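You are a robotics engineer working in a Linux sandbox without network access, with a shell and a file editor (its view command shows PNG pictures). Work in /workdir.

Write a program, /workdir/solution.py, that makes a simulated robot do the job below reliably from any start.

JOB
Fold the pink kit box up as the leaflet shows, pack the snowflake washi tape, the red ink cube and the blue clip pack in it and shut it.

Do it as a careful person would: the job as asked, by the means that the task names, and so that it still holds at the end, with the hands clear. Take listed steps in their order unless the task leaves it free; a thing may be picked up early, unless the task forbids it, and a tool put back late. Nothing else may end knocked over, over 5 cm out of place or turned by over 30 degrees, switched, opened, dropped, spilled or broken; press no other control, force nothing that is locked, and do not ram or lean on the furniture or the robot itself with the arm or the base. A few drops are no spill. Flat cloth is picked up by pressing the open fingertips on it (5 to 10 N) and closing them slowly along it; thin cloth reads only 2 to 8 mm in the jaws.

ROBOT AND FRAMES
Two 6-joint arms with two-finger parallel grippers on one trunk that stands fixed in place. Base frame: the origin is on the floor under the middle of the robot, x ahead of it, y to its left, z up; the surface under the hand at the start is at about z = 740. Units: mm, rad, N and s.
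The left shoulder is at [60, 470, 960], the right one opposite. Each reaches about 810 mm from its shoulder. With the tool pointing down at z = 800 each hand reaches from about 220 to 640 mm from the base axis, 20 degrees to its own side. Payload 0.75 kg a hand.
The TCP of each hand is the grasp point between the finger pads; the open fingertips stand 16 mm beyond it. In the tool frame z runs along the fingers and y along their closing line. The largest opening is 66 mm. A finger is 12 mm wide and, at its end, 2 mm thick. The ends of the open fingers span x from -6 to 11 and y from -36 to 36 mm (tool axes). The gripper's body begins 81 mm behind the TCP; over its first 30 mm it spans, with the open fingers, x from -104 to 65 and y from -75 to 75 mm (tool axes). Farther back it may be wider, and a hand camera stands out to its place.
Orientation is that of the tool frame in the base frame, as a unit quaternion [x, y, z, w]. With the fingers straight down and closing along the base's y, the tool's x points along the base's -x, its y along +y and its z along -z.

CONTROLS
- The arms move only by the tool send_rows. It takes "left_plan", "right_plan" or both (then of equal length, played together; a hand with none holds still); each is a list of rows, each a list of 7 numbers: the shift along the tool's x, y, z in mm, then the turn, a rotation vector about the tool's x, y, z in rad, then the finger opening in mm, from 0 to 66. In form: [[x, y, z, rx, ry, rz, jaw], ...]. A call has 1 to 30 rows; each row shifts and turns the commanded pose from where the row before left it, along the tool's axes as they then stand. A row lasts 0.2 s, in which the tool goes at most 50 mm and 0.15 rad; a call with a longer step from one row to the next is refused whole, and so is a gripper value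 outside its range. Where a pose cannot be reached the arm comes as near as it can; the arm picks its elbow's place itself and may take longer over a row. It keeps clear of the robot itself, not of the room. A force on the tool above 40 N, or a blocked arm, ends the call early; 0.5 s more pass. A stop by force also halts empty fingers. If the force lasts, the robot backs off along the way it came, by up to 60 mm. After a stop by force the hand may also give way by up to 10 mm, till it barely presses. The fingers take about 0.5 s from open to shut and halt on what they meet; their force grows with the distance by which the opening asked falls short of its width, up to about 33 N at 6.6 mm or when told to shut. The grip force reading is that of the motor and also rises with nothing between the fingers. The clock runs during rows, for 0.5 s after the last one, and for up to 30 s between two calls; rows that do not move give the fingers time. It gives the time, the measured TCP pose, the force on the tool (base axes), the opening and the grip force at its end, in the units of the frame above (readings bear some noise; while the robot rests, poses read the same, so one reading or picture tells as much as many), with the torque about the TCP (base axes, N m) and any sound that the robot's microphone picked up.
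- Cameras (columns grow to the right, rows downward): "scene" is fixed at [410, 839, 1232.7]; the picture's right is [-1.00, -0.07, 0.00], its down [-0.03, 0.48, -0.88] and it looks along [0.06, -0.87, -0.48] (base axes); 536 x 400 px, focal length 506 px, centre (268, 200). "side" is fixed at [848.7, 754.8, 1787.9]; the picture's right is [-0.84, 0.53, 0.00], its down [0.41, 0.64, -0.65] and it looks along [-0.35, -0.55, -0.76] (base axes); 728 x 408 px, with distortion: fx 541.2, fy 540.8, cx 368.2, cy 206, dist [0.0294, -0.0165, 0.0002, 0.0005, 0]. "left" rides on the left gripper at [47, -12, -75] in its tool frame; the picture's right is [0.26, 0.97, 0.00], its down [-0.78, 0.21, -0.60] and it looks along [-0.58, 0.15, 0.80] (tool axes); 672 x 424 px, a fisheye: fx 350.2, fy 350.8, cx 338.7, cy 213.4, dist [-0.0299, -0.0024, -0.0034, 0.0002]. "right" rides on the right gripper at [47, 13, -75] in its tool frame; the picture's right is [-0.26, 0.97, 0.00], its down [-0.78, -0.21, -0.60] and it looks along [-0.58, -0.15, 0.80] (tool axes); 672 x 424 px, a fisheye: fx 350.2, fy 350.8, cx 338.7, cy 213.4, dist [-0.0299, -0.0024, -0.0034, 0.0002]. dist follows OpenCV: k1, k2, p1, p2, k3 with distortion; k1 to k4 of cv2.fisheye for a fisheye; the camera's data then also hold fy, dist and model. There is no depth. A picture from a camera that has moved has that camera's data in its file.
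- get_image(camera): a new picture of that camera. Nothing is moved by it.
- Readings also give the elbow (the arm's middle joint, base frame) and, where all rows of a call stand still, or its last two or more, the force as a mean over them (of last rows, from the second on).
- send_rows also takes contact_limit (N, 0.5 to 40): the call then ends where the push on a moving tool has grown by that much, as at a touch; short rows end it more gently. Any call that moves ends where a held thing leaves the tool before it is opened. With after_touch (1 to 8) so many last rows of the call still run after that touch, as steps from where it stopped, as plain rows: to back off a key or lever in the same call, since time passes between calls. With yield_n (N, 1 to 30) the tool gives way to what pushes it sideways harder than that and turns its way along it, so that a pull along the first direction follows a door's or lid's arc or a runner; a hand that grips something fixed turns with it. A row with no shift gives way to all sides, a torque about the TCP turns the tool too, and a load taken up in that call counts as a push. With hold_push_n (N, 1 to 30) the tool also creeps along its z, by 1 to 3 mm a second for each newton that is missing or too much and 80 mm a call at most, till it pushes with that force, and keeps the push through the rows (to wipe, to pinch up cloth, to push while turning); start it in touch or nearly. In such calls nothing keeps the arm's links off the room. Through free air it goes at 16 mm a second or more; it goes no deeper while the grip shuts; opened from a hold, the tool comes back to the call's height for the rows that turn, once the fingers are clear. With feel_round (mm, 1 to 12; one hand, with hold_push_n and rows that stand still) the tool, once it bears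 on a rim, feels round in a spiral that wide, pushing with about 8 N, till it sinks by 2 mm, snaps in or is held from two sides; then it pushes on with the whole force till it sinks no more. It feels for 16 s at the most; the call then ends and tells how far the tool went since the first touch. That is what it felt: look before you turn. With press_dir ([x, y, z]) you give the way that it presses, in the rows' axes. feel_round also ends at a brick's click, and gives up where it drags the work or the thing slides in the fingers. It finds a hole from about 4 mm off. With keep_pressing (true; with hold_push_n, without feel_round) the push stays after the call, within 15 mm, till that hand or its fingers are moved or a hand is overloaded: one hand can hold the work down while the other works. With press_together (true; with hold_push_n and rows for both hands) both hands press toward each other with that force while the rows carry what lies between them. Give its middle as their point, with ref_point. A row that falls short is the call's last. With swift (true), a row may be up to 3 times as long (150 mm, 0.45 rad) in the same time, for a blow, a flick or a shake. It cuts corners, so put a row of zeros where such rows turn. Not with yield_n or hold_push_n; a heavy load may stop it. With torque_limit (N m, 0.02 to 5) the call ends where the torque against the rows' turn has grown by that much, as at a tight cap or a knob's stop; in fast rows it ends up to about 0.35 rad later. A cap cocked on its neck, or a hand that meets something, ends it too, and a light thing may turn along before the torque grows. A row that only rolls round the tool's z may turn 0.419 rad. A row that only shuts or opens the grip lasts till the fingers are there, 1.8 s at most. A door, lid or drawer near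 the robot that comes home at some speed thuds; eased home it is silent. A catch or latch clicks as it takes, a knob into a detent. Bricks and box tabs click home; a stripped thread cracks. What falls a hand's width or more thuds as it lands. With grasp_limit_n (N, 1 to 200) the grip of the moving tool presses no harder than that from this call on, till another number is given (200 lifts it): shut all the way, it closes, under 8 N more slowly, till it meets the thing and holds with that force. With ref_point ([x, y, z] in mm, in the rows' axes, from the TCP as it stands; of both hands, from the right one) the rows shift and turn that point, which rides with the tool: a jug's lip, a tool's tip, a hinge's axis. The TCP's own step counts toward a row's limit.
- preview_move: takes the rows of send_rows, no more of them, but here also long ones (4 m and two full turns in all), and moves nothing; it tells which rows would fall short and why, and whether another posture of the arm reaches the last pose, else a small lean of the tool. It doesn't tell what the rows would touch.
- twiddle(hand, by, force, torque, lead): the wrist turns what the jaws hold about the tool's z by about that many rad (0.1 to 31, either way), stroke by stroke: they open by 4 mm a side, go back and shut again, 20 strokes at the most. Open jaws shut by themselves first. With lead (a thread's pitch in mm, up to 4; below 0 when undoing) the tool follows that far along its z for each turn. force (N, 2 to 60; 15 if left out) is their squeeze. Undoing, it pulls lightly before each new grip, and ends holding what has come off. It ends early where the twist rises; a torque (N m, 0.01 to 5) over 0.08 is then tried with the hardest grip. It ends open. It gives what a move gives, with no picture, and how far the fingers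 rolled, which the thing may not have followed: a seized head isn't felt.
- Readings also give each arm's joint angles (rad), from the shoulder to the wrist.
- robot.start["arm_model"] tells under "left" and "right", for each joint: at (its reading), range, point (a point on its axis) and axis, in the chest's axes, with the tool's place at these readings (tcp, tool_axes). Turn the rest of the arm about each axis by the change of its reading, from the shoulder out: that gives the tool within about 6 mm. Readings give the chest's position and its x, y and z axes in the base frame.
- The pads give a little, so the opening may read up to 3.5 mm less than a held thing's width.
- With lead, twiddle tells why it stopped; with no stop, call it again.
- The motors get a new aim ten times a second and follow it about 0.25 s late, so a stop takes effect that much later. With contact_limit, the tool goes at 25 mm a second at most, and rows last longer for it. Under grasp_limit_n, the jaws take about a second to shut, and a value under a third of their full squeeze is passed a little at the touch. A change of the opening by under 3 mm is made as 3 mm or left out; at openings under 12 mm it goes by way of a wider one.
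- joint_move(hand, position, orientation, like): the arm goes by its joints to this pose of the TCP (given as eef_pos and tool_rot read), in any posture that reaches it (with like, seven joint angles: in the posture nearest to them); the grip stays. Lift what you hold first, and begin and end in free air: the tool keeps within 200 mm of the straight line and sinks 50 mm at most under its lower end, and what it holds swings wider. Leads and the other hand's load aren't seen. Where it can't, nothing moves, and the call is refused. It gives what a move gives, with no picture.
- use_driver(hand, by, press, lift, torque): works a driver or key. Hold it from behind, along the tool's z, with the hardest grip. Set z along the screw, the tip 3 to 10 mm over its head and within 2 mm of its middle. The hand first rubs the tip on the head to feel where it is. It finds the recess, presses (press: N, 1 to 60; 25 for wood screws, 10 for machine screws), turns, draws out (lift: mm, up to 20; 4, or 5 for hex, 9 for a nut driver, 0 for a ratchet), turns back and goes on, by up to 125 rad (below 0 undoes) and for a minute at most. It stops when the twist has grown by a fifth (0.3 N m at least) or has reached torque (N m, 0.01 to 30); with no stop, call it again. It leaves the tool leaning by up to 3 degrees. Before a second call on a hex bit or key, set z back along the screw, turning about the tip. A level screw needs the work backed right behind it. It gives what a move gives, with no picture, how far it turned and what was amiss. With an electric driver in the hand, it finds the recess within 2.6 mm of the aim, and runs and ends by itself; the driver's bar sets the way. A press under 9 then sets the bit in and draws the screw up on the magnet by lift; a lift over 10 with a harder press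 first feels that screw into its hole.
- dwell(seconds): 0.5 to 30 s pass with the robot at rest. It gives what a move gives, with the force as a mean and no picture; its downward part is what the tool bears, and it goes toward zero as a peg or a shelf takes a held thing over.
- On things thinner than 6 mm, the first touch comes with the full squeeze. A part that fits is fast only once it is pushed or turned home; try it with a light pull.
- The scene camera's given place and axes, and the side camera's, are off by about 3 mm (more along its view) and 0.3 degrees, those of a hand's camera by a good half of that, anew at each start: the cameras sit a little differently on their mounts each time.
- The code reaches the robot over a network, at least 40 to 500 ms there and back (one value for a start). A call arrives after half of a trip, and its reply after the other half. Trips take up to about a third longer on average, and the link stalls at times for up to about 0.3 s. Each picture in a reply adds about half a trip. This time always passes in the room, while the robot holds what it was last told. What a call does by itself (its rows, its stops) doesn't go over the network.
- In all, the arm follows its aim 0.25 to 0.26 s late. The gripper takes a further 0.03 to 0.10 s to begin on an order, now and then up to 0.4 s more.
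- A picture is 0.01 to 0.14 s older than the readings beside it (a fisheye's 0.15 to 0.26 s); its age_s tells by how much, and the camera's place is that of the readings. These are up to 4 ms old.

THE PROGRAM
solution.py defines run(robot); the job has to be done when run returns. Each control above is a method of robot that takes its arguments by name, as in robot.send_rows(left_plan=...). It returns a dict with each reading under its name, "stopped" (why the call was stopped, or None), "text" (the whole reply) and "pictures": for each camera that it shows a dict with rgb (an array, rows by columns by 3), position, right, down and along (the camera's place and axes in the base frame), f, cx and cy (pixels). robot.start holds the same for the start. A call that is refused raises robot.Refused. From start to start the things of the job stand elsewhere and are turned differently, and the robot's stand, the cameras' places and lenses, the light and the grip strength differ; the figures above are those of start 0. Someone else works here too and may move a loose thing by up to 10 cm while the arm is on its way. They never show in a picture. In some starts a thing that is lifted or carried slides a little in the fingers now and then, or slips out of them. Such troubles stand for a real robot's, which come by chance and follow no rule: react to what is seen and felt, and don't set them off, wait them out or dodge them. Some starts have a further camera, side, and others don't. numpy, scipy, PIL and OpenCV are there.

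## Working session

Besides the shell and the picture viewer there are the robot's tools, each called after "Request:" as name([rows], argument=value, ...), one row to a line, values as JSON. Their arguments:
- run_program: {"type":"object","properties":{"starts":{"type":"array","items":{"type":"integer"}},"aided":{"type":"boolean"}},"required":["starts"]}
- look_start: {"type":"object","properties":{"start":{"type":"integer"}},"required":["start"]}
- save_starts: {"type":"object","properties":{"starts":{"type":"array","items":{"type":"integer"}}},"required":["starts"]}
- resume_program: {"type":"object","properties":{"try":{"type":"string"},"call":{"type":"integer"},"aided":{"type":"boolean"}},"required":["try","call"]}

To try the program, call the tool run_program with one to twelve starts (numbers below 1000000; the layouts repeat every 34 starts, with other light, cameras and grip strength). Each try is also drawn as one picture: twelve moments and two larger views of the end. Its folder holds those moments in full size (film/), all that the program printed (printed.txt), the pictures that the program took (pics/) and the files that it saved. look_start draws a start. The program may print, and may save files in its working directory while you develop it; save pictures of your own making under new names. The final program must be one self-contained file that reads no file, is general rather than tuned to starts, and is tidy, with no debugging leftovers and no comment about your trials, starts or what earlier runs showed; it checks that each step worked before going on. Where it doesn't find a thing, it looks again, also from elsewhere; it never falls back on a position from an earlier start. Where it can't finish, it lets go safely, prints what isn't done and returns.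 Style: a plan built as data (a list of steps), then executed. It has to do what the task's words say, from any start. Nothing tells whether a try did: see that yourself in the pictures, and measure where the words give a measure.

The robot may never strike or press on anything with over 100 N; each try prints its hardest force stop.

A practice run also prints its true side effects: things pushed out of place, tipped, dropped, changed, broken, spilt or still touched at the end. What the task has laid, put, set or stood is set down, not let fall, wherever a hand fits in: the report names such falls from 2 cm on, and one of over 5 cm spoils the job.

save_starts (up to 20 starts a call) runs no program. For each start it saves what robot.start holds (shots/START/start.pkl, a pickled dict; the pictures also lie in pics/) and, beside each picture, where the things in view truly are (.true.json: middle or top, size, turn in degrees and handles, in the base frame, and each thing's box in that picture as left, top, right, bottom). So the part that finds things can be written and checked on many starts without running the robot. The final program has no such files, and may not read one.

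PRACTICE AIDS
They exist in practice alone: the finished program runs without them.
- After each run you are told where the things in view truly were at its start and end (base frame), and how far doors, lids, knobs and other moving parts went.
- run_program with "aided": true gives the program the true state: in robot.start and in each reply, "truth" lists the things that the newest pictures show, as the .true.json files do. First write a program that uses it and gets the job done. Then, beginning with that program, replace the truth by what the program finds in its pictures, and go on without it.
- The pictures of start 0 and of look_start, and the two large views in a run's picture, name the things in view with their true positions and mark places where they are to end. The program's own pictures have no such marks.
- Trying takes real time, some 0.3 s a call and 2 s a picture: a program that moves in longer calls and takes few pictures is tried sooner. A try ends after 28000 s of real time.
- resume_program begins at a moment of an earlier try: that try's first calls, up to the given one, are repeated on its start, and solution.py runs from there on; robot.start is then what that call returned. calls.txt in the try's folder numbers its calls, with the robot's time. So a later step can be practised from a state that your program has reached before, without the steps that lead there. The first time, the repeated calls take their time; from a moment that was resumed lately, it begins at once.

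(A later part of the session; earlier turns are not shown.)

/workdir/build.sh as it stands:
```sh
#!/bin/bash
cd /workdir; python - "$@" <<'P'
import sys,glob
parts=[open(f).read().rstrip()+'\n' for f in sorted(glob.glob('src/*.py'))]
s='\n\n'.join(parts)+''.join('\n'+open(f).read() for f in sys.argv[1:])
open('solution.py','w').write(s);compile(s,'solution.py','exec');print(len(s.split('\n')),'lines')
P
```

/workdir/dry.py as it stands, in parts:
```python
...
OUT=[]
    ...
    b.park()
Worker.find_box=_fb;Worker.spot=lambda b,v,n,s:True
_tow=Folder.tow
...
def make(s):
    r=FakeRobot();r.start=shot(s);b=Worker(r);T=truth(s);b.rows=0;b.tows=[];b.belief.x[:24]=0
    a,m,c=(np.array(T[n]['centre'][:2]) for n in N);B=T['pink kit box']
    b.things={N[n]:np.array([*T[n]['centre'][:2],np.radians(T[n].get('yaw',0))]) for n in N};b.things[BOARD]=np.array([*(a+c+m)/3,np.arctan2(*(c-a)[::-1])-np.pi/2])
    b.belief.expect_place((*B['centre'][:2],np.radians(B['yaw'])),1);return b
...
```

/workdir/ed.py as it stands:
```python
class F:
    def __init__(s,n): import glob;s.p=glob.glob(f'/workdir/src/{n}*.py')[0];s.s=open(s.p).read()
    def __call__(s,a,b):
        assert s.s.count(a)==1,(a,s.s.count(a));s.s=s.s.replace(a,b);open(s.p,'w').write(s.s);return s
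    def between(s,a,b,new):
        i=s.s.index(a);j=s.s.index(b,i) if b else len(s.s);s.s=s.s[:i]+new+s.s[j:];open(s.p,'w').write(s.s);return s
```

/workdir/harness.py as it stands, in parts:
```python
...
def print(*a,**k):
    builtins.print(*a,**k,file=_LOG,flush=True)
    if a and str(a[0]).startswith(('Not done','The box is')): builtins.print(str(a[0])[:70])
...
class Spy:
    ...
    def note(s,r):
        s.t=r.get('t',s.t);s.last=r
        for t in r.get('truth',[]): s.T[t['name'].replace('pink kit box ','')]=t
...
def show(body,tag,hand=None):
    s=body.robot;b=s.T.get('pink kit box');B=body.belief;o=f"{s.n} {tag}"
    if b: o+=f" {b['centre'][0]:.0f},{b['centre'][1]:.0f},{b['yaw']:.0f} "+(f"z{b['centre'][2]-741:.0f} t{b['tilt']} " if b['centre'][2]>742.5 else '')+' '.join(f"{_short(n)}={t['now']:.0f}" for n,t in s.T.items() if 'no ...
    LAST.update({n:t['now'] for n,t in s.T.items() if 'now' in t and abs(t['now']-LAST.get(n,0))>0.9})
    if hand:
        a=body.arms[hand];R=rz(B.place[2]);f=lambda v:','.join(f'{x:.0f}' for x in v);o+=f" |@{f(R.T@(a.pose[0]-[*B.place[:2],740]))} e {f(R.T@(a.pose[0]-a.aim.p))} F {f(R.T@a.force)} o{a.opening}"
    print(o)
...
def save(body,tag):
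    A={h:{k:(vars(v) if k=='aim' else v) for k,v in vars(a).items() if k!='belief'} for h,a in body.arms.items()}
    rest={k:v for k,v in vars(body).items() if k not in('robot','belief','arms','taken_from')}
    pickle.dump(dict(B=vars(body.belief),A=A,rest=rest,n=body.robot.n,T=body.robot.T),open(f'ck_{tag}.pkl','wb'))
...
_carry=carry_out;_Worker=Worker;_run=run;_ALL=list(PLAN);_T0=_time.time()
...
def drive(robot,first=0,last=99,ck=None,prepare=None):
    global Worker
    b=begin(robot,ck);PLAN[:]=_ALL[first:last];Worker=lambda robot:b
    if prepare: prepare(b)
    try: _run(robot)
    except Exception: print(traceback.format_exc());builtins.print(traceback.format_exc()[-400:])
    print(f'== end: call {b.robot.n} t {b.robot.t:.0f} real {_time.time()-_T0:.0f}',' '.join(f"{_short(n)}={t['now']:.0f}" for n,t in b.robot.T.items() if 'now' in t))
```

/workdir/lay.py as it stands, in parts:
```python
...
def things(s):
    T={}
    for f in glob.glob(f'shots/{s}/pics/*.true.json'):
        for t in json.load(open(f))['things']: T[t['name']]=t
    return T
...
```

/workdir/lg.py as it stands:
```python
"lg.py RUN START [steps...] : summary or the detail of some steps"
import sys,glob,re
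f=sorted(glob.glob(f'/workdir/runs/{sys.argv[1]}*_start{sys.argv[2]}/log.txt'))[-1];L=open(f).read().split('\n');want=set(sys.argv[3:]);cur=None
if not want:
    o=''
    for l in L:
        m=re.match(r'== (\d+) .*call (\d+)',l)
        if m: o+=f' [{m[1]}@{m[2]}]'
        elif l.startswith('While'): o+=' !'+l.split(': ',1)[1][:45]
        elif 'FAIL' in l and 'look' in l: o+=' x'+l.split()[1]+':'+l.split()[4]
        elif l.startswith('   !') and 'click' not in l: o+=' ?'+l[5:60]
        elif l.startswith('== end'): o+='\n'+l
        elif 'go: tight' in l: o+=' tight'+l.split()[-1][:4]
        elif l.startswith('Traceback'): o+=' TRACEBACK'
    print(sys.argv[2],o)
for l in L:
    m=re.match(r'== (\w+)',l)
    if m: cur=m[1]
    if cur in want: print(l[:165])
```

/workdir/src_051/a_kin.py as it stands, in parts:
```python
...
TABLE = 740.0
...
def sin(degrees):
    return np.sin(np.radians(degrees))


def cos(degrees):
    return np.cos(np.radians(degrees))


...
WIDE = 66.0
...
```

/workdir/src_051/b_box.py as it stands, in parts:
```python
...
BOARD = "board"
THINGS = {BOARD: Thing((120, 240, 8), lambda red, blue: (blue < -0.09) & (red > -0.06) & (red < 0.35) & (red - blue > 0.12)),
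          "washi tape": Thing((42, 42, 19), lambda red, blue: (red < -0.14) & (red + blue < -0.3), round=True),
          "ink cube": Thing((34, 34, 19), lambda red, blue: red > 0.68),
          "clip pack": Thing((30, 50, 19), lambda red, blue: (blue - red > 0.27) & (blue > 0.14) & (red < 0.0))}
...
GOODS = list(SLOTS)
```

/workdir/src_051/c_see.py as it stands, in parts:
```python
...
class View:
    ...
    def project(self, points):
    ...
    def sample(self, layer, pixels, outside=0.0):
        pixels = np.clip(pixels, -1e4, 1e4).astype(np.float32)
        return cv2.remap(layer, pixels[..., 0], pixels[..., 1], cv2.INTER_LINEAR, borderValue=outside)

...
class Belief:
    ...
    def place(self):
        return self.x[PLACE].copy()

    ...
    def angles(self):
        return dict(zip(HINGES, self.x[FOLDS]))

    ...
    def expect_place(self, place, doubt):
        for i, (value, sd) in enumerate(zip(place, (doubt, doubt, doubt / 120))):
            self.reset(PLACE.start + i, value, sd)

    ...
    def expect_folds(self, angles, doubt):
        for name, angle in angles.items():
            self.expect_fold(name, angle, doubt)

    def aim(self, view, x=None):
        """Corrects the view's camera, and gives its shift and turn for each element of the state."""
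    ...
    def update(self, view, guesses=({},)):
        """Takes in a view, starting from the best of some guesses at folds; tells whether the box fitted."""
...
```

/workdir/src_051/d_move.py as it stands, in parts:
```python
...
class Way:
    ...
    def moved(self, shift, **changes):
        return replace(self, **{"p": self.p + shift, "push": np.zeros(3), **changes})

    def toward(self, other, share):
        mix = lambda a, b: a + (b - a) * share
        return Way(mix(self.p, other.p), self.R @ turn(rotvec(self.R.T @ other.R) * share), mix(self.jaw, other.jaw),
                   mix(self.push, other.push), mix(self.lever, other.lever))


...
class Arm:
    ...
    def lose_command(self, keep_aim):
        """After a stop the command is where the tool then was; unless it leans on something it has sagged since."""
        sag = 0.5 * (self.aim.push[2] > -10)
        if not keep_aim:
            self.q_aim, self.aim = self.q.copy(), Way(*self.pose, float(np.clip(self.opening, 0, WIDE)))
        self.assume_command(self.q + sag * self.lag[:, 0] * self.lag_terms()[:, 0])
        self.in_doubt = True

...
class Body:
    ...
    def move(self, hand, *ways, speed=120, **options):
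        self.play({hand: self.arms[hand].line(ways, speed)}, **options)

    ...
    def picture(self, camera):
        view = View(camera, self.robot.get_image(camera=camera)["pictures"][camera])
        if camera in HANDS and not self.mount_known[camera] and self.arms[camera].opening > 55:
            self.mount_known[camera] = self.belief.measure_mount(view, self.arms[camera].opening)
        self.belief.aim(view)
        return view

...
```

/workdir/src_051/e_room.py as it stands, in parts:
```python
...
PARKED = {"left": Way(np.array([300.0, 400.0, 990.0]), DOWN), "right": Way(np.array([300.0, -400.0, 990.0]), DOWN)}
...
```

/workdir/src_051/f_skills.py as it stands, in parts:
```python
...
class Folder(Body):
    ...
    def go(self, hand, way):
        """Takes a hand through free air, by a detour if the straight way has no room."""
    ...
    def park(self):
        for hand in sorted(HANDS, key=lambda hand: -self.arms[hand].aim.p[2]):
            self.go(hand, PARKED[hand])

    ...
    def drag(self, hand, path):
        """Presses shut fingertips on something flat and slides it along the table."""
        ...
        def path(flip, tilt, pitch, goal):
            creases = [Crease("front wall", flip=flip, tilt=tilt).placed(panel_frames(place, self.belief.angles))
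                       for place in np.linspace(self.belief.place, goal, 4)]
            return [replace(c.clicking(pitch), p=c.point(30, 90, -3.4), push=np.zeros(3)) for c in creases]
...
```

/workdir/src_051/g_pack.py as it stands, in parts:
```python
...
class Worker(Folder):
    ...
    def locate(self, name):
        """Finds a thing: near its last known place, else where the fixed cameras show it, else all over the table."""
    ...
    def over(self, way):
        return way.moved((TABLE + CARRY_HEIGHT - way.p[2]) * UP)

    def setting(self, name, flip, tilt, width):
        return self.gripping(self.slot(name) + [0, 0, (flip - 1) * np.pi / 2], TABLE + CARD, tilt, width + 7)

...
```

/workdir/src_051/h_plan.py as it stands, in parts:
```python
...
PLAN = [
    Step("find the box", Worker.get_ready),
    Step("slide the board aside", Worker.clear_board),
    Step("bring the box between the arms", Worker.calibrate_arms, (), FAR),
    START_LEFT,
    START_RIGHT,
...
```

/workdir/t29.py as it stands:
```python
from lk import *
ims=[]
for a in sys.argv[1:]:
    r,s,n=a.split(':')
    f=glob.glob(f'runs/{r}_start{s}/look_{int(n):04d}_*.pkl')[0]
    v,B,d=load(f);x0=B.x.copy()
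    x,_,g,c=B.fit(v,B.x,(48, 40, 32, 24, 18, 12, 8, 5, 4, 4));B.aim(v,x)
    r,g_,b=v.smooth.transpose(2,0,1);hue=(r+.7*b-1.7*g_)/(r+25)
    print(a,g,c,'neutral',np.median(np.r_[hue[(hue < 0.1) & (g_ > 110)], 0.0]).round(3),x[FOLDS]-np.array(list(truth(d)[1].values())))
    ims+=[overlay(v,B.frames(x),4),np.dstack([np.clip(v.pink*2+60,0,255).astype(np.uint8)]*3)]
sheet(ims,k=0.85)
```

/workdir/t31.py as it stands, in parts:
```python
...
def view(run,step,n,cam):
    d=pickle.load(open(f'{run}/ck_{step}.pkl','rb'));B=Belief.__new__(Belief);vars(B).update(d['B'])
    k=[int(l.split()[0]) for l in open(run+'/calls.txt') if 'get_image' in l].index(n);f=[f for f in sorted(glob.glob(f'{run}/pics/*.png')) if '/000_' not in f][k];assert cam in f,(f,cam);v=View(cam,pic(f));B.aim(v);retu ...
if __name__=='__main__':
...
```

View /workdir/runs/051_start21/film.png

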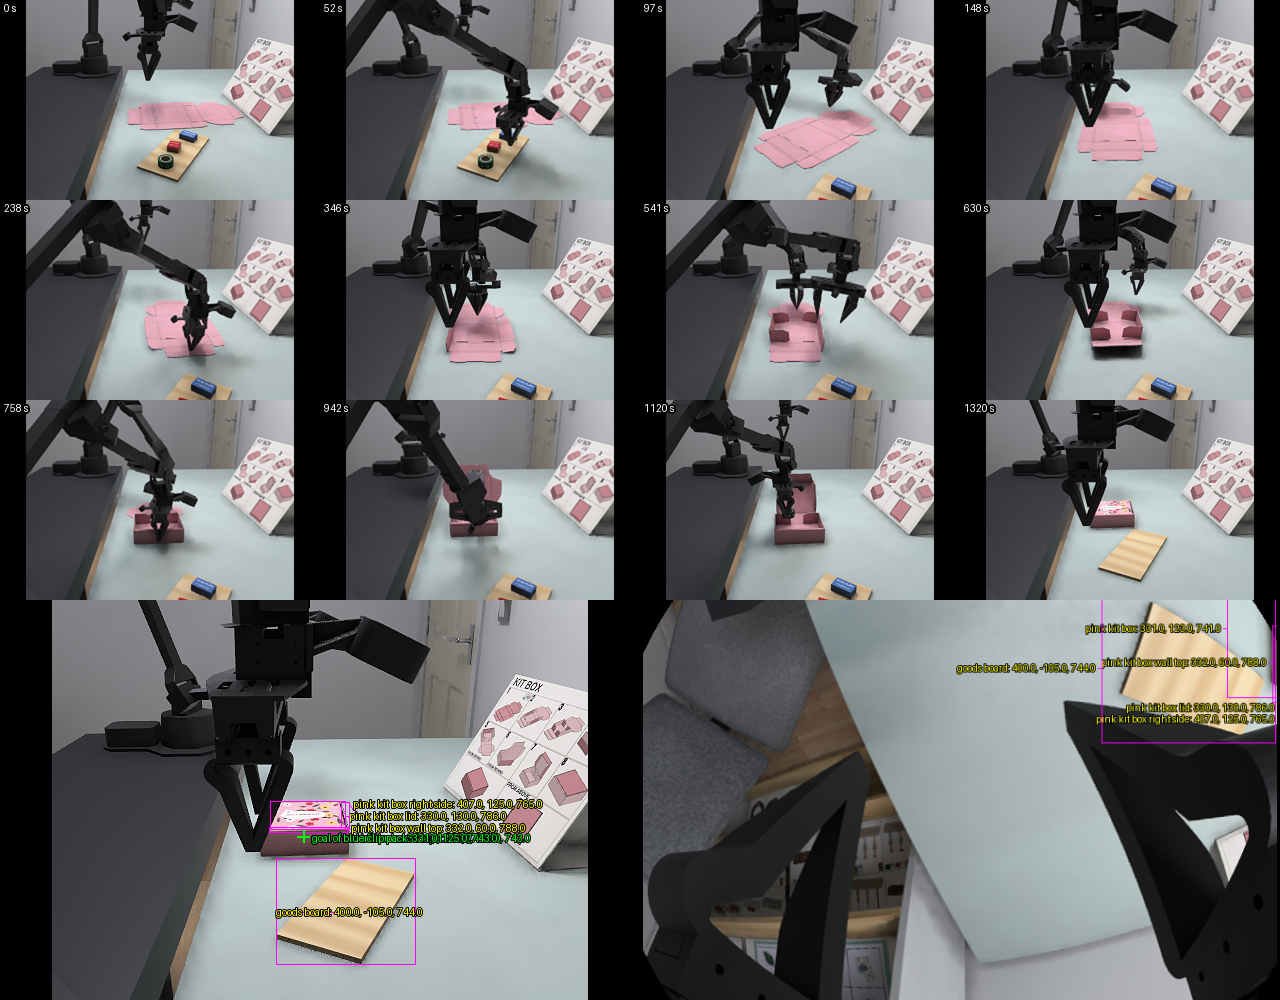

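```bash
cd /workdir; python - <<'E'
import glob,re,numpy as np
for f in sorted(glob.glob('runs/0[45][0189]_start*/log.txt')):
    last={};o=[];act=''
    for l in open(f):
        m=re.match(r'\d+ (\w+):',l)
        if m and m[1] in('drag','pick'): last={}
        m=re.match(r'\s+spot (\d+) (\w+) (.*) (ok|FAIL) .*\[(-?\d+), (-?\d+), (-?\d+)\]$',l)
        if m:
            p=np.array([int(m[i]) for i in(5,6,7)])
            if m[3] in last and abs(p-last[m[3]]).max()>8: o.append((m[1],m[3],(p-last[m[3]]).tolist()))
            last[m[3]]=p
        if 'has moved' in l or 'not in the fingers' in l: o.append(l.strip())
    if o: print(f,o)
E
python lg.py 051 33 25 26 | cut -c1-150; python lg.py 051 17 4 5 | cut -c1-150 | head -50
```

```text
runs/048_start0/log.txt [('615', 'clip pack', [-3, 36, 0])]
runs/048_start2/log.txt [('562', 'clip pack', [-9, 73, 0])]
runs/049_start0/log.txt [('543', 'clip pack', [-12, 43, 0])]
runs/049_start13/log.txt [('565', 'clip pack', [-16, 107, 0])]
runs/049_start2/log.txt [('489', 'washi tape', [11, 29, 0]), ('602', 'clip pack', [-15, 44, 0])]
runs/049_start3/log.txt [('581', 'clip pack', [-7, 44, 0])]
== 25 push the box out of the board's way: call 575 t 1472 real 1556
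578 push_box_:1709 r 338,209,2  |@2,73,22 e -2,-1,-2 F -2,-4,1 o65.9
   look 581 right ok 212/220 s0 [-1.9 -0.7 -0.2] 
581 -> done 338,209,2 
== 26 slide the board back: call 581 t 1488 real 1571
   spot 584 right board ok 0.71 [-6.  -1.6  0.5] [480, -342, 744]
588 drag:1138 r 338,209,2  |@122,-552,9 e 1,4,-0 F 2,-7,17 o0.0
589 drag:1140 r 338,209,2  |@121,-478,9 e -1,7,-0 F -2,-7,18 o0.0
590 drag:1140 r 338,209,2  |@120,-413,9 e -3,6,0 F -1,-9,18 o0.0
591 drag:1140 r 338,209,2  |@122,-348,9 e -3,6,-0 F -3,-9,20 o0.0
592 drag:1140 r 338,209,2  |@122,-282,10 e -4,7,0 F -2,-9,20 o0.0
593 drag:1140 r 338,209,2  |@120,-219,10 e -7,5,0 F -2,-11,19 o0.0
594 drag:1142 r 338,209,2  |@121,-221,9 e -6,4,-1 F 2,4,20 o0.0
   re-anchor [  3.5  35.3 -45.4   0.8  17.3 -12.3]
   spot 597 right board ok 0.78 [-3.   1.  -0.4] [467, -29, 744]
597 -> done 338,209,2 
   re-anchor [  -3.4   91.7 -179.8    4.6   96.    -8.3]
   go: tight -102.84561992842849
The box is folded, packed and shut.
== 4 start the right side: call 131 t 230 real 272
136 drag:1138 r 366,14,2  |@1,-143,3 e 1,-1,-0 F -5,-2,9 o0.0
137 drag:1140 r 400,26,6  |@46,-131,3 e 1,-1,-0 F -6,-4,11 o0.0
138 drag:1140 r 428,37,9  |@84,-119,3 e -1,-0,0 F -9,-3,12 o0.0
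139 drag:1142 r 429,37,9  |@84,-119,3 e -1,0,0 F -1,-3,14 o0.0
   look 141 scene ok 314/323 s1 [-3.1  2.  -0.2] 
   look 143 right ok 122/119 s1 [-8.7  1.3 -0.4] 
   plan 14 right ('right side', 1, -22)
   look 146 right ok 187/193 s1 [-9.   0.9  0.1] 
   look 150 right ok 172/175 s1 [-8.6  1.  -0.3] 
154 find_edge:1322 r 429,37,9  |@-101,-2,8 e 3,-2,0 F -7,-3,3 o40.6
155 lift_edge:1336 r 443,40,9 z45 t36 bw=10 ls=21 rs=35 fw=2 rlw=4 |@-54,-3,132 e 4,-3,-1 F -3,-2,-2 o40.3
156 lift_edge:1337 r 430,38,9 z15 t11 bw=2 ls=20 rs=11 rlw=2 |@-93,-2,53 e 3,-2,1 F -2,0,2 o40.6
157 lift_edge:1338 r 429,38,9 z11 t8 ls=13 rs=8 |@-105,4,93 e 1,4,1 F 0,-1,-3 o40.0
   look 161 right FAIL 95/185 s5 [-7.6 -1.  -0.3] rs=15/7 ls=8/13 rlw=0/2
161 -> done 428,39,9 z7 t5 bw=1 rs=7
== 5 fold the left side up: call 161 t 285 real 334
   plan 12 right ('left side', 1, -22)
   look 164 right FAIL 97/186 s5 [-7.6 -1.  -0.3] rs=15/7 ls=8/13 rlw=0/2
   look 166 right FAIL 97/207 s8 [-7.6 -1.  -0.3] rs=15/7 ls=8/13 rlw=0/2
While trying to fold the left side up: the box is not where it was
   look 175 scene ok 186/258 s4 [-0.1  1.2 -0.5] rs=1/7 ls=23/13 rlw=0/2
   look 175 side ok 231/274 s1 [ 2.4  0.5 -0.5] rs=0/7 ls=22/13 rlw=0/2
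   look 177 left FAIL 108/182 s7 [ 2.4  0.5 -0.5] rs=0/7 ls=22/13 rlw=0/2
   look 179 left ok 66/78 s6 [-7.2  3.8 -0.8] rs=0/7 ls=0/13 rlw=-0/2
184 drag:1138 r 427,38,8 rs=10 fw=-0 |@-0,-142,4 e -0,-0,1 F 6,-0,17 o0.0
185 drag:1140 r 391,24,4  |@-50,-152,4 e -3,2,1 F 6,3,8 o0.0
186 drag:1140 r 362,9,1  |@-91,-162,3 e -3,2,-0 F 6,3,8 o0.0
187 drag:1142 r 362,9,1  |@-91,-163,4 e -3,1,-0 F -0,0,2 o0.0
   look 189 scene ok 302/323 s6 [-2.8  7.2 -0.1] rs=4/11 rlw=0/2
   look 191 right ok 220/217 s2 [-6.   0.9 -0.3] rs=4/11 rlw=0/2
   plan 8 left ('left side', 1, -38)
   look 194 left ok 88/99 s1 [-7.7 -1.1 -0.2] rs=5/11
   look 198 left FAIL 36/97 s1 [-6.7 -0.1 -0.2] rs=5/11 ls=12/5
202 find_edge:1322 l 361,8,1 z3 t2 ls=2 rlw=1 |@105,2,8 e -0,2,1 F 6,-2,1 o39.7
203 lift_edge:1336 l 347,7,1 z46 t36 bw=11 ls=36 rs=21 fw=4 |@52,-3,126 e -10,-3,-7 F 6,-3,-2 o39.7
204 lift_edge:1337 l 360,8,1 z16 t12 bw=2 ls=12 rs=17 fw=2 |@93,-4,52 e -7,-4,-0 F -3,3,2 o39.7
205 lift_edge:1338 l 361,8,1 z11 t8 bw=1 ls=8 rs=15 |@110,1,96 e -0,1,4 F -1,-1,-2 o39.4
   look 209 left ok 85/96 s1 [-7.3 -1.  -0.4] rs=5/15
214 drag:1138 r 361,8,1 bw=0 ls=10 fw=-0 |@0,-141,3 e 0,1,-0 F -5,-1,10 o0.0
215 drag:1140 r 398,24,4  |@46,-125,3 e 1,-1,-0 F -7,-4,13 o0.0
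216 drag:1140 r 430,39,6  |@85,-109,3 e 1,-0,0 F -8,-4,15 o0.0
217 drag:1142 r 430,39,6  |@85,-109,3 e 1,0,0 F 1,-0,16 o0.0
   look 219 scene ok 305/323 s3 [-4.8  5.7  0.3] rs=7/14
   look 221 right ok 83/110 s3 [-8.4  1.9  0. ] rs=8/14
   plan 12 right ('left side', 1, -22)
   look 224 right ok 171/192 s5 [-9.1  0.4  0. ] rs=10/14
   look 228 right ok 140/153 s1 [-9.  -0.1 -0.1] 
232 find_edge:1322 r 430,39,6  |@-100,-1,8 e 4,-1,1 F -7,-3,2 o40.6
234 fold_up:1389 r 431,41,6 lbe=-8 ls=139 lfe=-8 |@-29,3,33 e 0,3,6 F -7,-7,10 o40.3
```

```bash
cd /workdir; python t29.py 051:17:161 051:17:166 051:16:154
```

```text
051:17:161 91 185 neutral -0.088 [-7.1 -4.8  0.   0.  -0.1 -0.2 -1.3  0.2 -0.  -0.8 -0.7 -1.8 -1.3  0. ]
051:17:166 99 207 neutral -0.094 [-3.8 -4.7  0.   0.  -0.1 -0.2 -1.3  0.2 -0.  -0.8 -0.7 -1.8 -1.3  0. ]
051:16:154 27 139 neutral -0.061 [-1.2 -1.1 -0.1  6.8 -0.4  6.8 -0.3  0.2 -0.1  0.   0.1 -1.4 -1.4  0. ]
```

View /workdir/v/a.png

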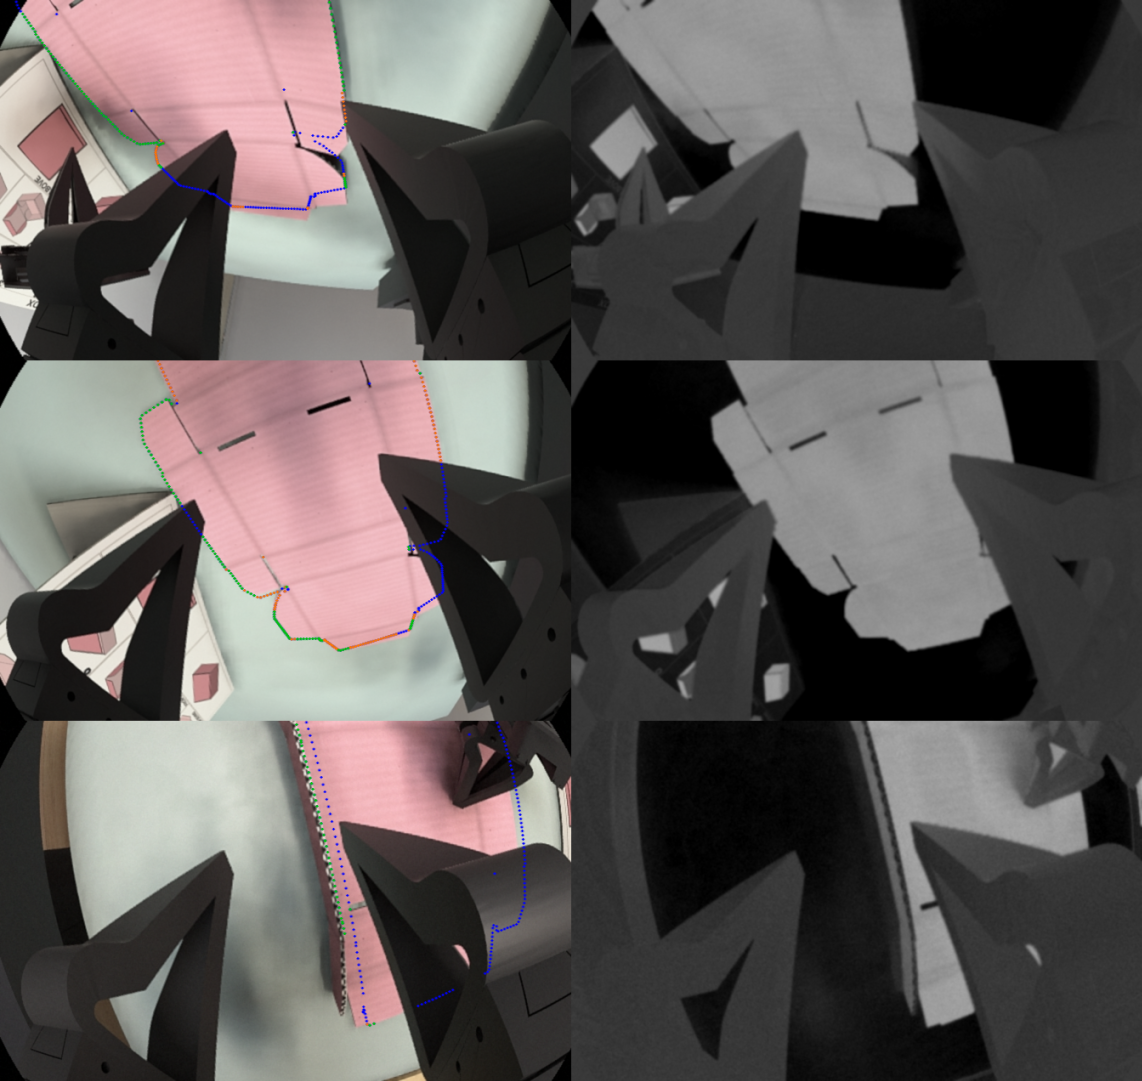

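```bash
cd /workdir; python - <<'E'
import cv2,glob,numpy as np
run='runs/051_start17'
L=[int(l.split()[0]) for l in open(run+'/calls.txt') if 'get_image' in l];F=[f for f in sorted(glob.glob(f'{run}/pics/*.png')) if '/000_' not in f]
ims=[]
for n in (174,175,177,179):
    f=F[L.index(n)];im=cv2.imread(f);print(f,im.shape)
    if 'scene' in f: im=im[130:330,60:380]
    if 'side' in f: im=im[40:240,200:520]
    ims.append(cv2.resize(im,(672,424),interpolation=cv2.INTER_CUBIC))
cv2.imwrite('v/a.png',np.vstack([np.hstack(ims[:2]),np.hstack(ims[2:])]))
E
```

```text
runs/051_start17/pics/204_scene.png (400, 536, 3)
runs/051_start17/pics/205_side.png (408, 728, 3)
runs/051_start17/pics/207_left.png (424, 672, 3)
runs/051_start17/pics/209_left.png (424, 672, 3)
```

View /workdir/v/a.png

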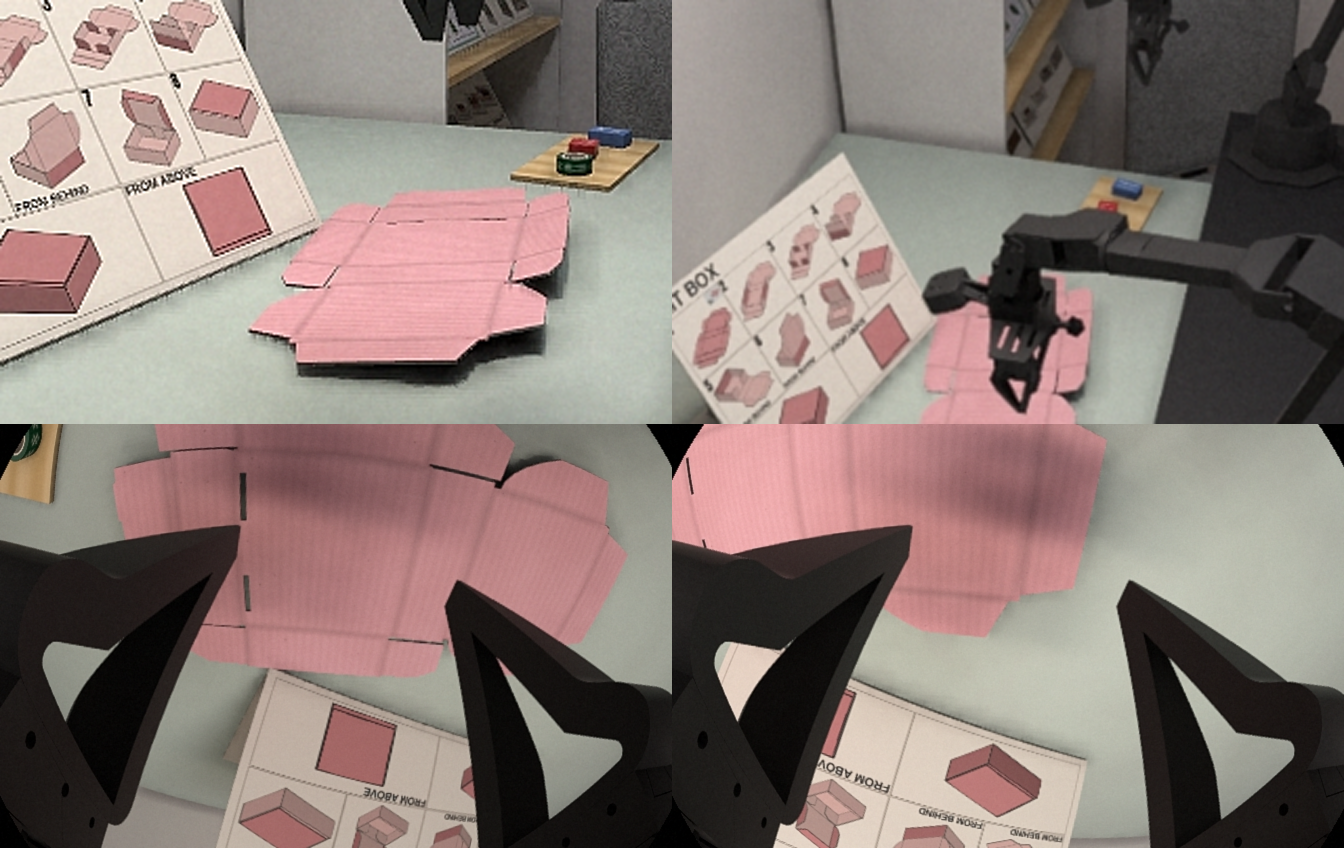

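```bash
cd /workdir; cat > t34.py <<'E'
from dry import *
import off
for x,y,a in [(432,38,.13),(422,38,.13),(414,38,.13),(405,38,.13),(422,38,.06),(414,38,.06),(414,38,0.),(414,20,.06),(414,56,.06),(405,38,.06),(422,38,-.05)]:
    b=make(4);b.farthest=np.array([560,300,0]);b.things={};os.environ['LIM']='99';o=[]
    for i in (4,5):
        b.belief.expect_place((x,y,a),1);b.belief.expect_folds({'left side':12,'right side':0 if i==4 else 12},1);OUT.clear()
        try: PLAN[i].skill(b,*PLAN[i].arguments)
        except Trouble as e: OUT.append(str(e))
        o.append('; '.join(OUT))
    print(x,y,a,'edge',round(x+122*np.cos(a)+max(100*np.sin(a),-97*np.sin(a))),o,flush=True)
E
python t34.py
```

```text
432 38 0.13 edge 566 ["plan 14 right ('right side', -1, 0)", "plan 10 right ('left side', -1, 22)"]
422 38 0.13 edge 556 ["plan 16 right ('right side', -1, 0)", "plan 12 right ('left side', 1, -22)"]
414 38 0.13 edge 548 ["plan 11 right ('right side', -1, 22)", "plan 10 right ('left side', -1, 22)"]
405 38 0.13 edge 539 ["plan 4 right ('right side', 1, -22)", "plan 3 right ('left side', 1, -22)"]
422 38 0.06 edge 550 ["plan 15 right ('right side', -1, 0)", "plan 11 right ('left side', -1, 22)"]
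414 38 0.06 edge 542 ["plan 8 right ('right side', -1, 22)", "plan 7 right ('left side', -1, 22)"]
414 38 0.0 edge 536 ["plan 9 right ('right side', 1, 0)", "plan 5 right ('left side', -1, 0)"]
414 20 0.06 edge 542 ["plan 8 right ('right side', -1, 22)", "plan 7 right ('left side', -1, 22)"]
414 56 0.06 edge 542 ["plan 8 right ('right side', -1, 22)", "plan 7 right ('left side', -1, 22)"]
405 38 0.06 edge 533 ["plan 2 right ('right side', 1, 0)", "plan 2 right ('left side', 1, 0)"]
422 38 -0.05 edge 549 ["plan 13 right ('right side', 1, 0)", "plan 10 right ('left side', -1, 22)"]
```

```bash
cd /workdir; python - <<'E'
from ed import F
f=F('h_')
f("np.array([432.0, 38.0, 0.13])","np.array([424.0, 36.0, 0.11])")
f=F('d_')
f("""        self.things = {}
""","""        self.taken_from = None
""")
f("""                slip = re.search(r"row (\\d+).*held thing left", reply["stopped"])
                for arm in self.arms.values():
                    arm.lose_command(keep_aim=bool(slip))
                if not slip:
""","""                slip = re.search(r"row (\\d+).*held thing left", reply["stopped"])
                go_on = bool(slip) and self.taken_from is None
                for arm in self.arms.values():
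                    arm.lose_command(keep_aim=go_on)
                if slip:
                    self.taken_from = None
                if not go_on:
""")
f('''        """Sends one or both hands through ways that are one row apart; a hand with none keeps its aim."""''',
'''        """Sends one or both hands through ways that are one row apart; a hand with none keeps its aim. Card that
        leaves the fingers does not end the move, but a good that does so does."""''')
f=F('f_')
f("self.farthest, self.wing_folds, self.packed = None, {}, []","self.farthest, self.wing_folds, self.things, self.packed = None, {}, {}, []")
f=F('g_')
f("self.board_home = self.taken_from = None","self.board_home = None")
f("""        self.drag("right", path)
        self.note(BOARD, place + [*shift, 0])
        self.locate(BOARD)
""","""        if self.bare_board_under(path[0]):
            self.drag("right", path)
            self.note(BOARD, place + [*shift, 0])
        self.locate(BOARD)
""")
f("""    def slide_board(self, shift):""","""    def bare_board_under(self, way):
        \"\"\"Looks from just above a pose whether the fingertips would land on bare board.\"\"\"
        self.go("right", way.moved(-80 * way.R[:, 2], jaw=WIDE))
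        view = self.picture("right")
        pixels = view.project(way.p + np.mgrid[-9:10:3, -9:10:3, :1].T[0])
        return view.sample(THINGS[BOARD].tint(*view.ratios).astype(np.float32), pixels).mean() > 0.7

    def slide_board(self, shift):""")
f("            if way is not PARKED[hand]:","            if way.p[2] < TABLE + 200:")
E
cat > x6.py <<'E'

# ================= mischief: moves the box behind the program's back, drops goods
_carry2=carry_out;RNG=[None];TODO={}
def mischief_box(b,i):
    r=RNG[0];old=b.belief.place;a=r.uniform(0,6.3);d=r.uniform(60,100)
    goal=old+[d*np.cos(a),d*np.sin(a),r.uniform(-.3,.3)];goal[0]=np.clip(goal[0],315,425)
    print('   MISCHIEF box',i,goal-old)
    try:
        b.park();hand,t=(b.carry_tray if b.belief.angles['inner wall']>70 else b.tow)(goal);b.park();b.picture('scene');show(b,'moved')
    except Trouble as e: print('   mischief failed',e)
    b.belief.expect_place(old,1)
def carry_out(b,step):
    if _sys._getframe(1).f_code.co_name!='run': return _carry(b,step)
    i=next(k for k,s in enumerate(_ALL) if s is step);save(b,i);print(f'== {i} {step.what}: call {b.robot.n} t {b.robot.t:.0f} real {_time.time()-_T0:.0f}')
    if i==1:
        r=RNG[0]=np.random.default_rng(int(b.belief.place[0]*100))
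        TODO.update({int(k):'box' for k in [r.integers(3,7),r.integers(7,12),r.integers(12,18),r.integers(18,21),r.choice([22,23,24])]})
        g=list(r.permutation(GOODS));TODO[g[0]]='drop';TODO[g[1]]='move';print('   TODO',TODO)
    if TODO.get(i): mischief_box(b,i)
    ok=_carry(b,step);show(b,'-> '+('done' if ok else 'FAILED'))
    return ok
_pick=_Worker.pick
def pick(b,name):
    r=RNG[0];what=TODO.pop(name,None)
    if what=='move':
        a=r.uniform(0,6.3);d=r.uniform(40,100);b.things[name]=b.things[name]+[d*np.cos(a),d*np.sin(a),r.uniform(-1,1)];print('   MISCHIEF good',name,d)
    flip,tilt=_pick(b,name)
    if what=='drop':
        s=r.uniform(0,1.3);arm=b.arms['right'];w=arm.aim.toward(b.over(b.setting(name,flip,tilt,30)),min(s,1)).moved(0,jaw=0);print('   MISCHIEF drop',name,s)
        b.move('right',w,speed=110);b.move('right',*[w.moved(0,jaw=arm.opening+8)]*4);b.move('right',*[w]*8)
    return flip,tilt
_Worker.pick=pick
def run(robot): drive(robot)
E
./build.sh harness.py x6.py; sed -i 's/^Worker.find_box=_fb;/Worker.bare_board_under=lambda b,w:True;Worker.find_box=_fb;/' dry.py; LIM=0 python dry.py 23 24 | cut -c1-400
python - <<'E'
import numpy as np
print((np.zeros(3)+np.mgrid[-9:10:3, -9:10:3, :1].T[0]).shape)
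E
```

```text
2067 lines
23 rows 3983 cpu 22 [2] tows 4  [4] tows 2  [6] tows 1 
24 rows 3717 cpu 20 [2] tows 1  [4] tows 2  [6] tows 1 
(7, 7, 3)
```

```bash
cd /workdir; ls; wc -l src/*; cat build.sh; cat x6.py | head -80
```

```text
build.sh
cam.py
dev.py
dry.py
e1.py
e2.py
ed.py
exp1.py
exp2.py
exp3.py
exp4.py
exp5.py
exp6.py
harness.py
kin.py
lay.py
lg.py
lk.py
model.py
off.py
old_skills.py
ov.py
pics
poses.json
ref.npy
runs
see.py
sheet.py
shots
solution.py
src
src_049
src_050
src_051
src_ok046
src_ok047
start0
t1.py
t10.py
t11.py
t12.py
t13.py
t14.py
t15.py
t16.py
t17.py
t18.py
t19.py
t2.py
t20.py
t21.py
t22.py
t23.py
t24.py
t25.py
t26.py
t27.py
t28.py
t29.py
t3.py
t30.py
t31.py
t32.py
t33.py
t34.py
t4.py
t5.py
t6.py
t7.py
t8.py
t9.py
v
x0.py
x1.py
x2.py
x3.py
x4.py
x5.py
x6.py
xlib.py
   101 src/a_kin.py
   139 src/b_box.py
   293 src/c_see.py
   212 src/d_move.py
    98 src/e_room.py
   736 src/f_skills.py
   257 src/g_pack.py
    89 src/h_plan.py
  1925 total
#!/bin/bash
cd /workdir; python - "$@" <<'P'
import sys,glob
parts=[open(f).read().rstrip()+'\n' for f in sorted(glob.glob('src/*.py'))]
s='\n\n'.join(parts)+''.join('\n'+open(f).read() for f in sys.argv[1:])
open('solution.py','w').write(s);compile(s,'solution.py','exec');print(len(s.split('\n')),'lines')
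P

# ================= mischief: moves the box behind the program's back, drops goods
_carry2=carry_out;RNG=[None];TODO={}
def mischief_box(b,i):
    r=RNG[0];old=b.belief.place;a=r.uniform(0,6.3);d=r.uniform(60,100)
    goal=old+[d*np.cos(a),d*np.sin(a),r.uniform(-.3,.3)];goal[0]=np.clip(goal[0],315,425)
    print('   MISCHIEF box',i,goal-old)
    try:
        b.park();hand,t=(b.carry_tray if b.belief.angles['inner wall']>70 else b.tow)(goal);b.park();b.picture('scene');show(b,'moved')
    except Trouble as e: print('   mischief failed',e)
    b.belief.expect_place(old,1)
def carry_out(b,step):
    if _sys._getframe(1).f_code.co_name!='run': return _carry(b,step)
    i=next(k for k,s in enumerate(_ALL) if s is step);save(b,i);print(f'== {i} {step.what}: call {b.robot.n} t {b.robot.t:.0f} real {_time.time()-_T0:.0f}')
    if i==1:
        r=RNG[0]=np.random.default_rng(int(b.belief.place[0]*100))
        TODO.update({int(k):'box' for k in [r.integers(3,7),r.integers(7,12),r.integers(12,18),r.integers(18,21),r.choice([22,23,24])]})
        g=list(r.permutation(GOODS));TODO[g[0]]='drop';TODO[g[1]]='move';print('   TODO',TODO)
    if TODO.get(i): mischief_box(b,i)
    ok=_carry(b,step);show(b,'-> '+('done' if ok else 'FAILED'))
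    return ok
_pick=_Worker.pick
def pick(b,name):
    r=RNG[0];what=TODO.pop(name,None)
    if what=='move':
        a=r.uniform(0,6.3);d=r.uniform(40,100);b.things[name]=b.things[name]+[d*np.cos(a),d*np.sin(a),r.uniform(-1,1)];print('   MISCHIEF good',name,d)
    flip,tilt=_pick(b,name)
    if what=='drop':
        s=r.uniform(0,1.3);arm=b.arms['right'];w=arm.aim.toward(b.over(b.setting(name,flip,tilt,30)),min(s,1)).moved(0,jaw=0);print('   MISCHIEF drop',name,s)
        b.move('right',w,speed=110);b.move('right',*[w.moved(0,jaw=arm.opening+8)]*4);b.move('right',*[w]*8)
    return flip,tilt
_Worker.pick=pick
def run(robot): drive(robot)
```

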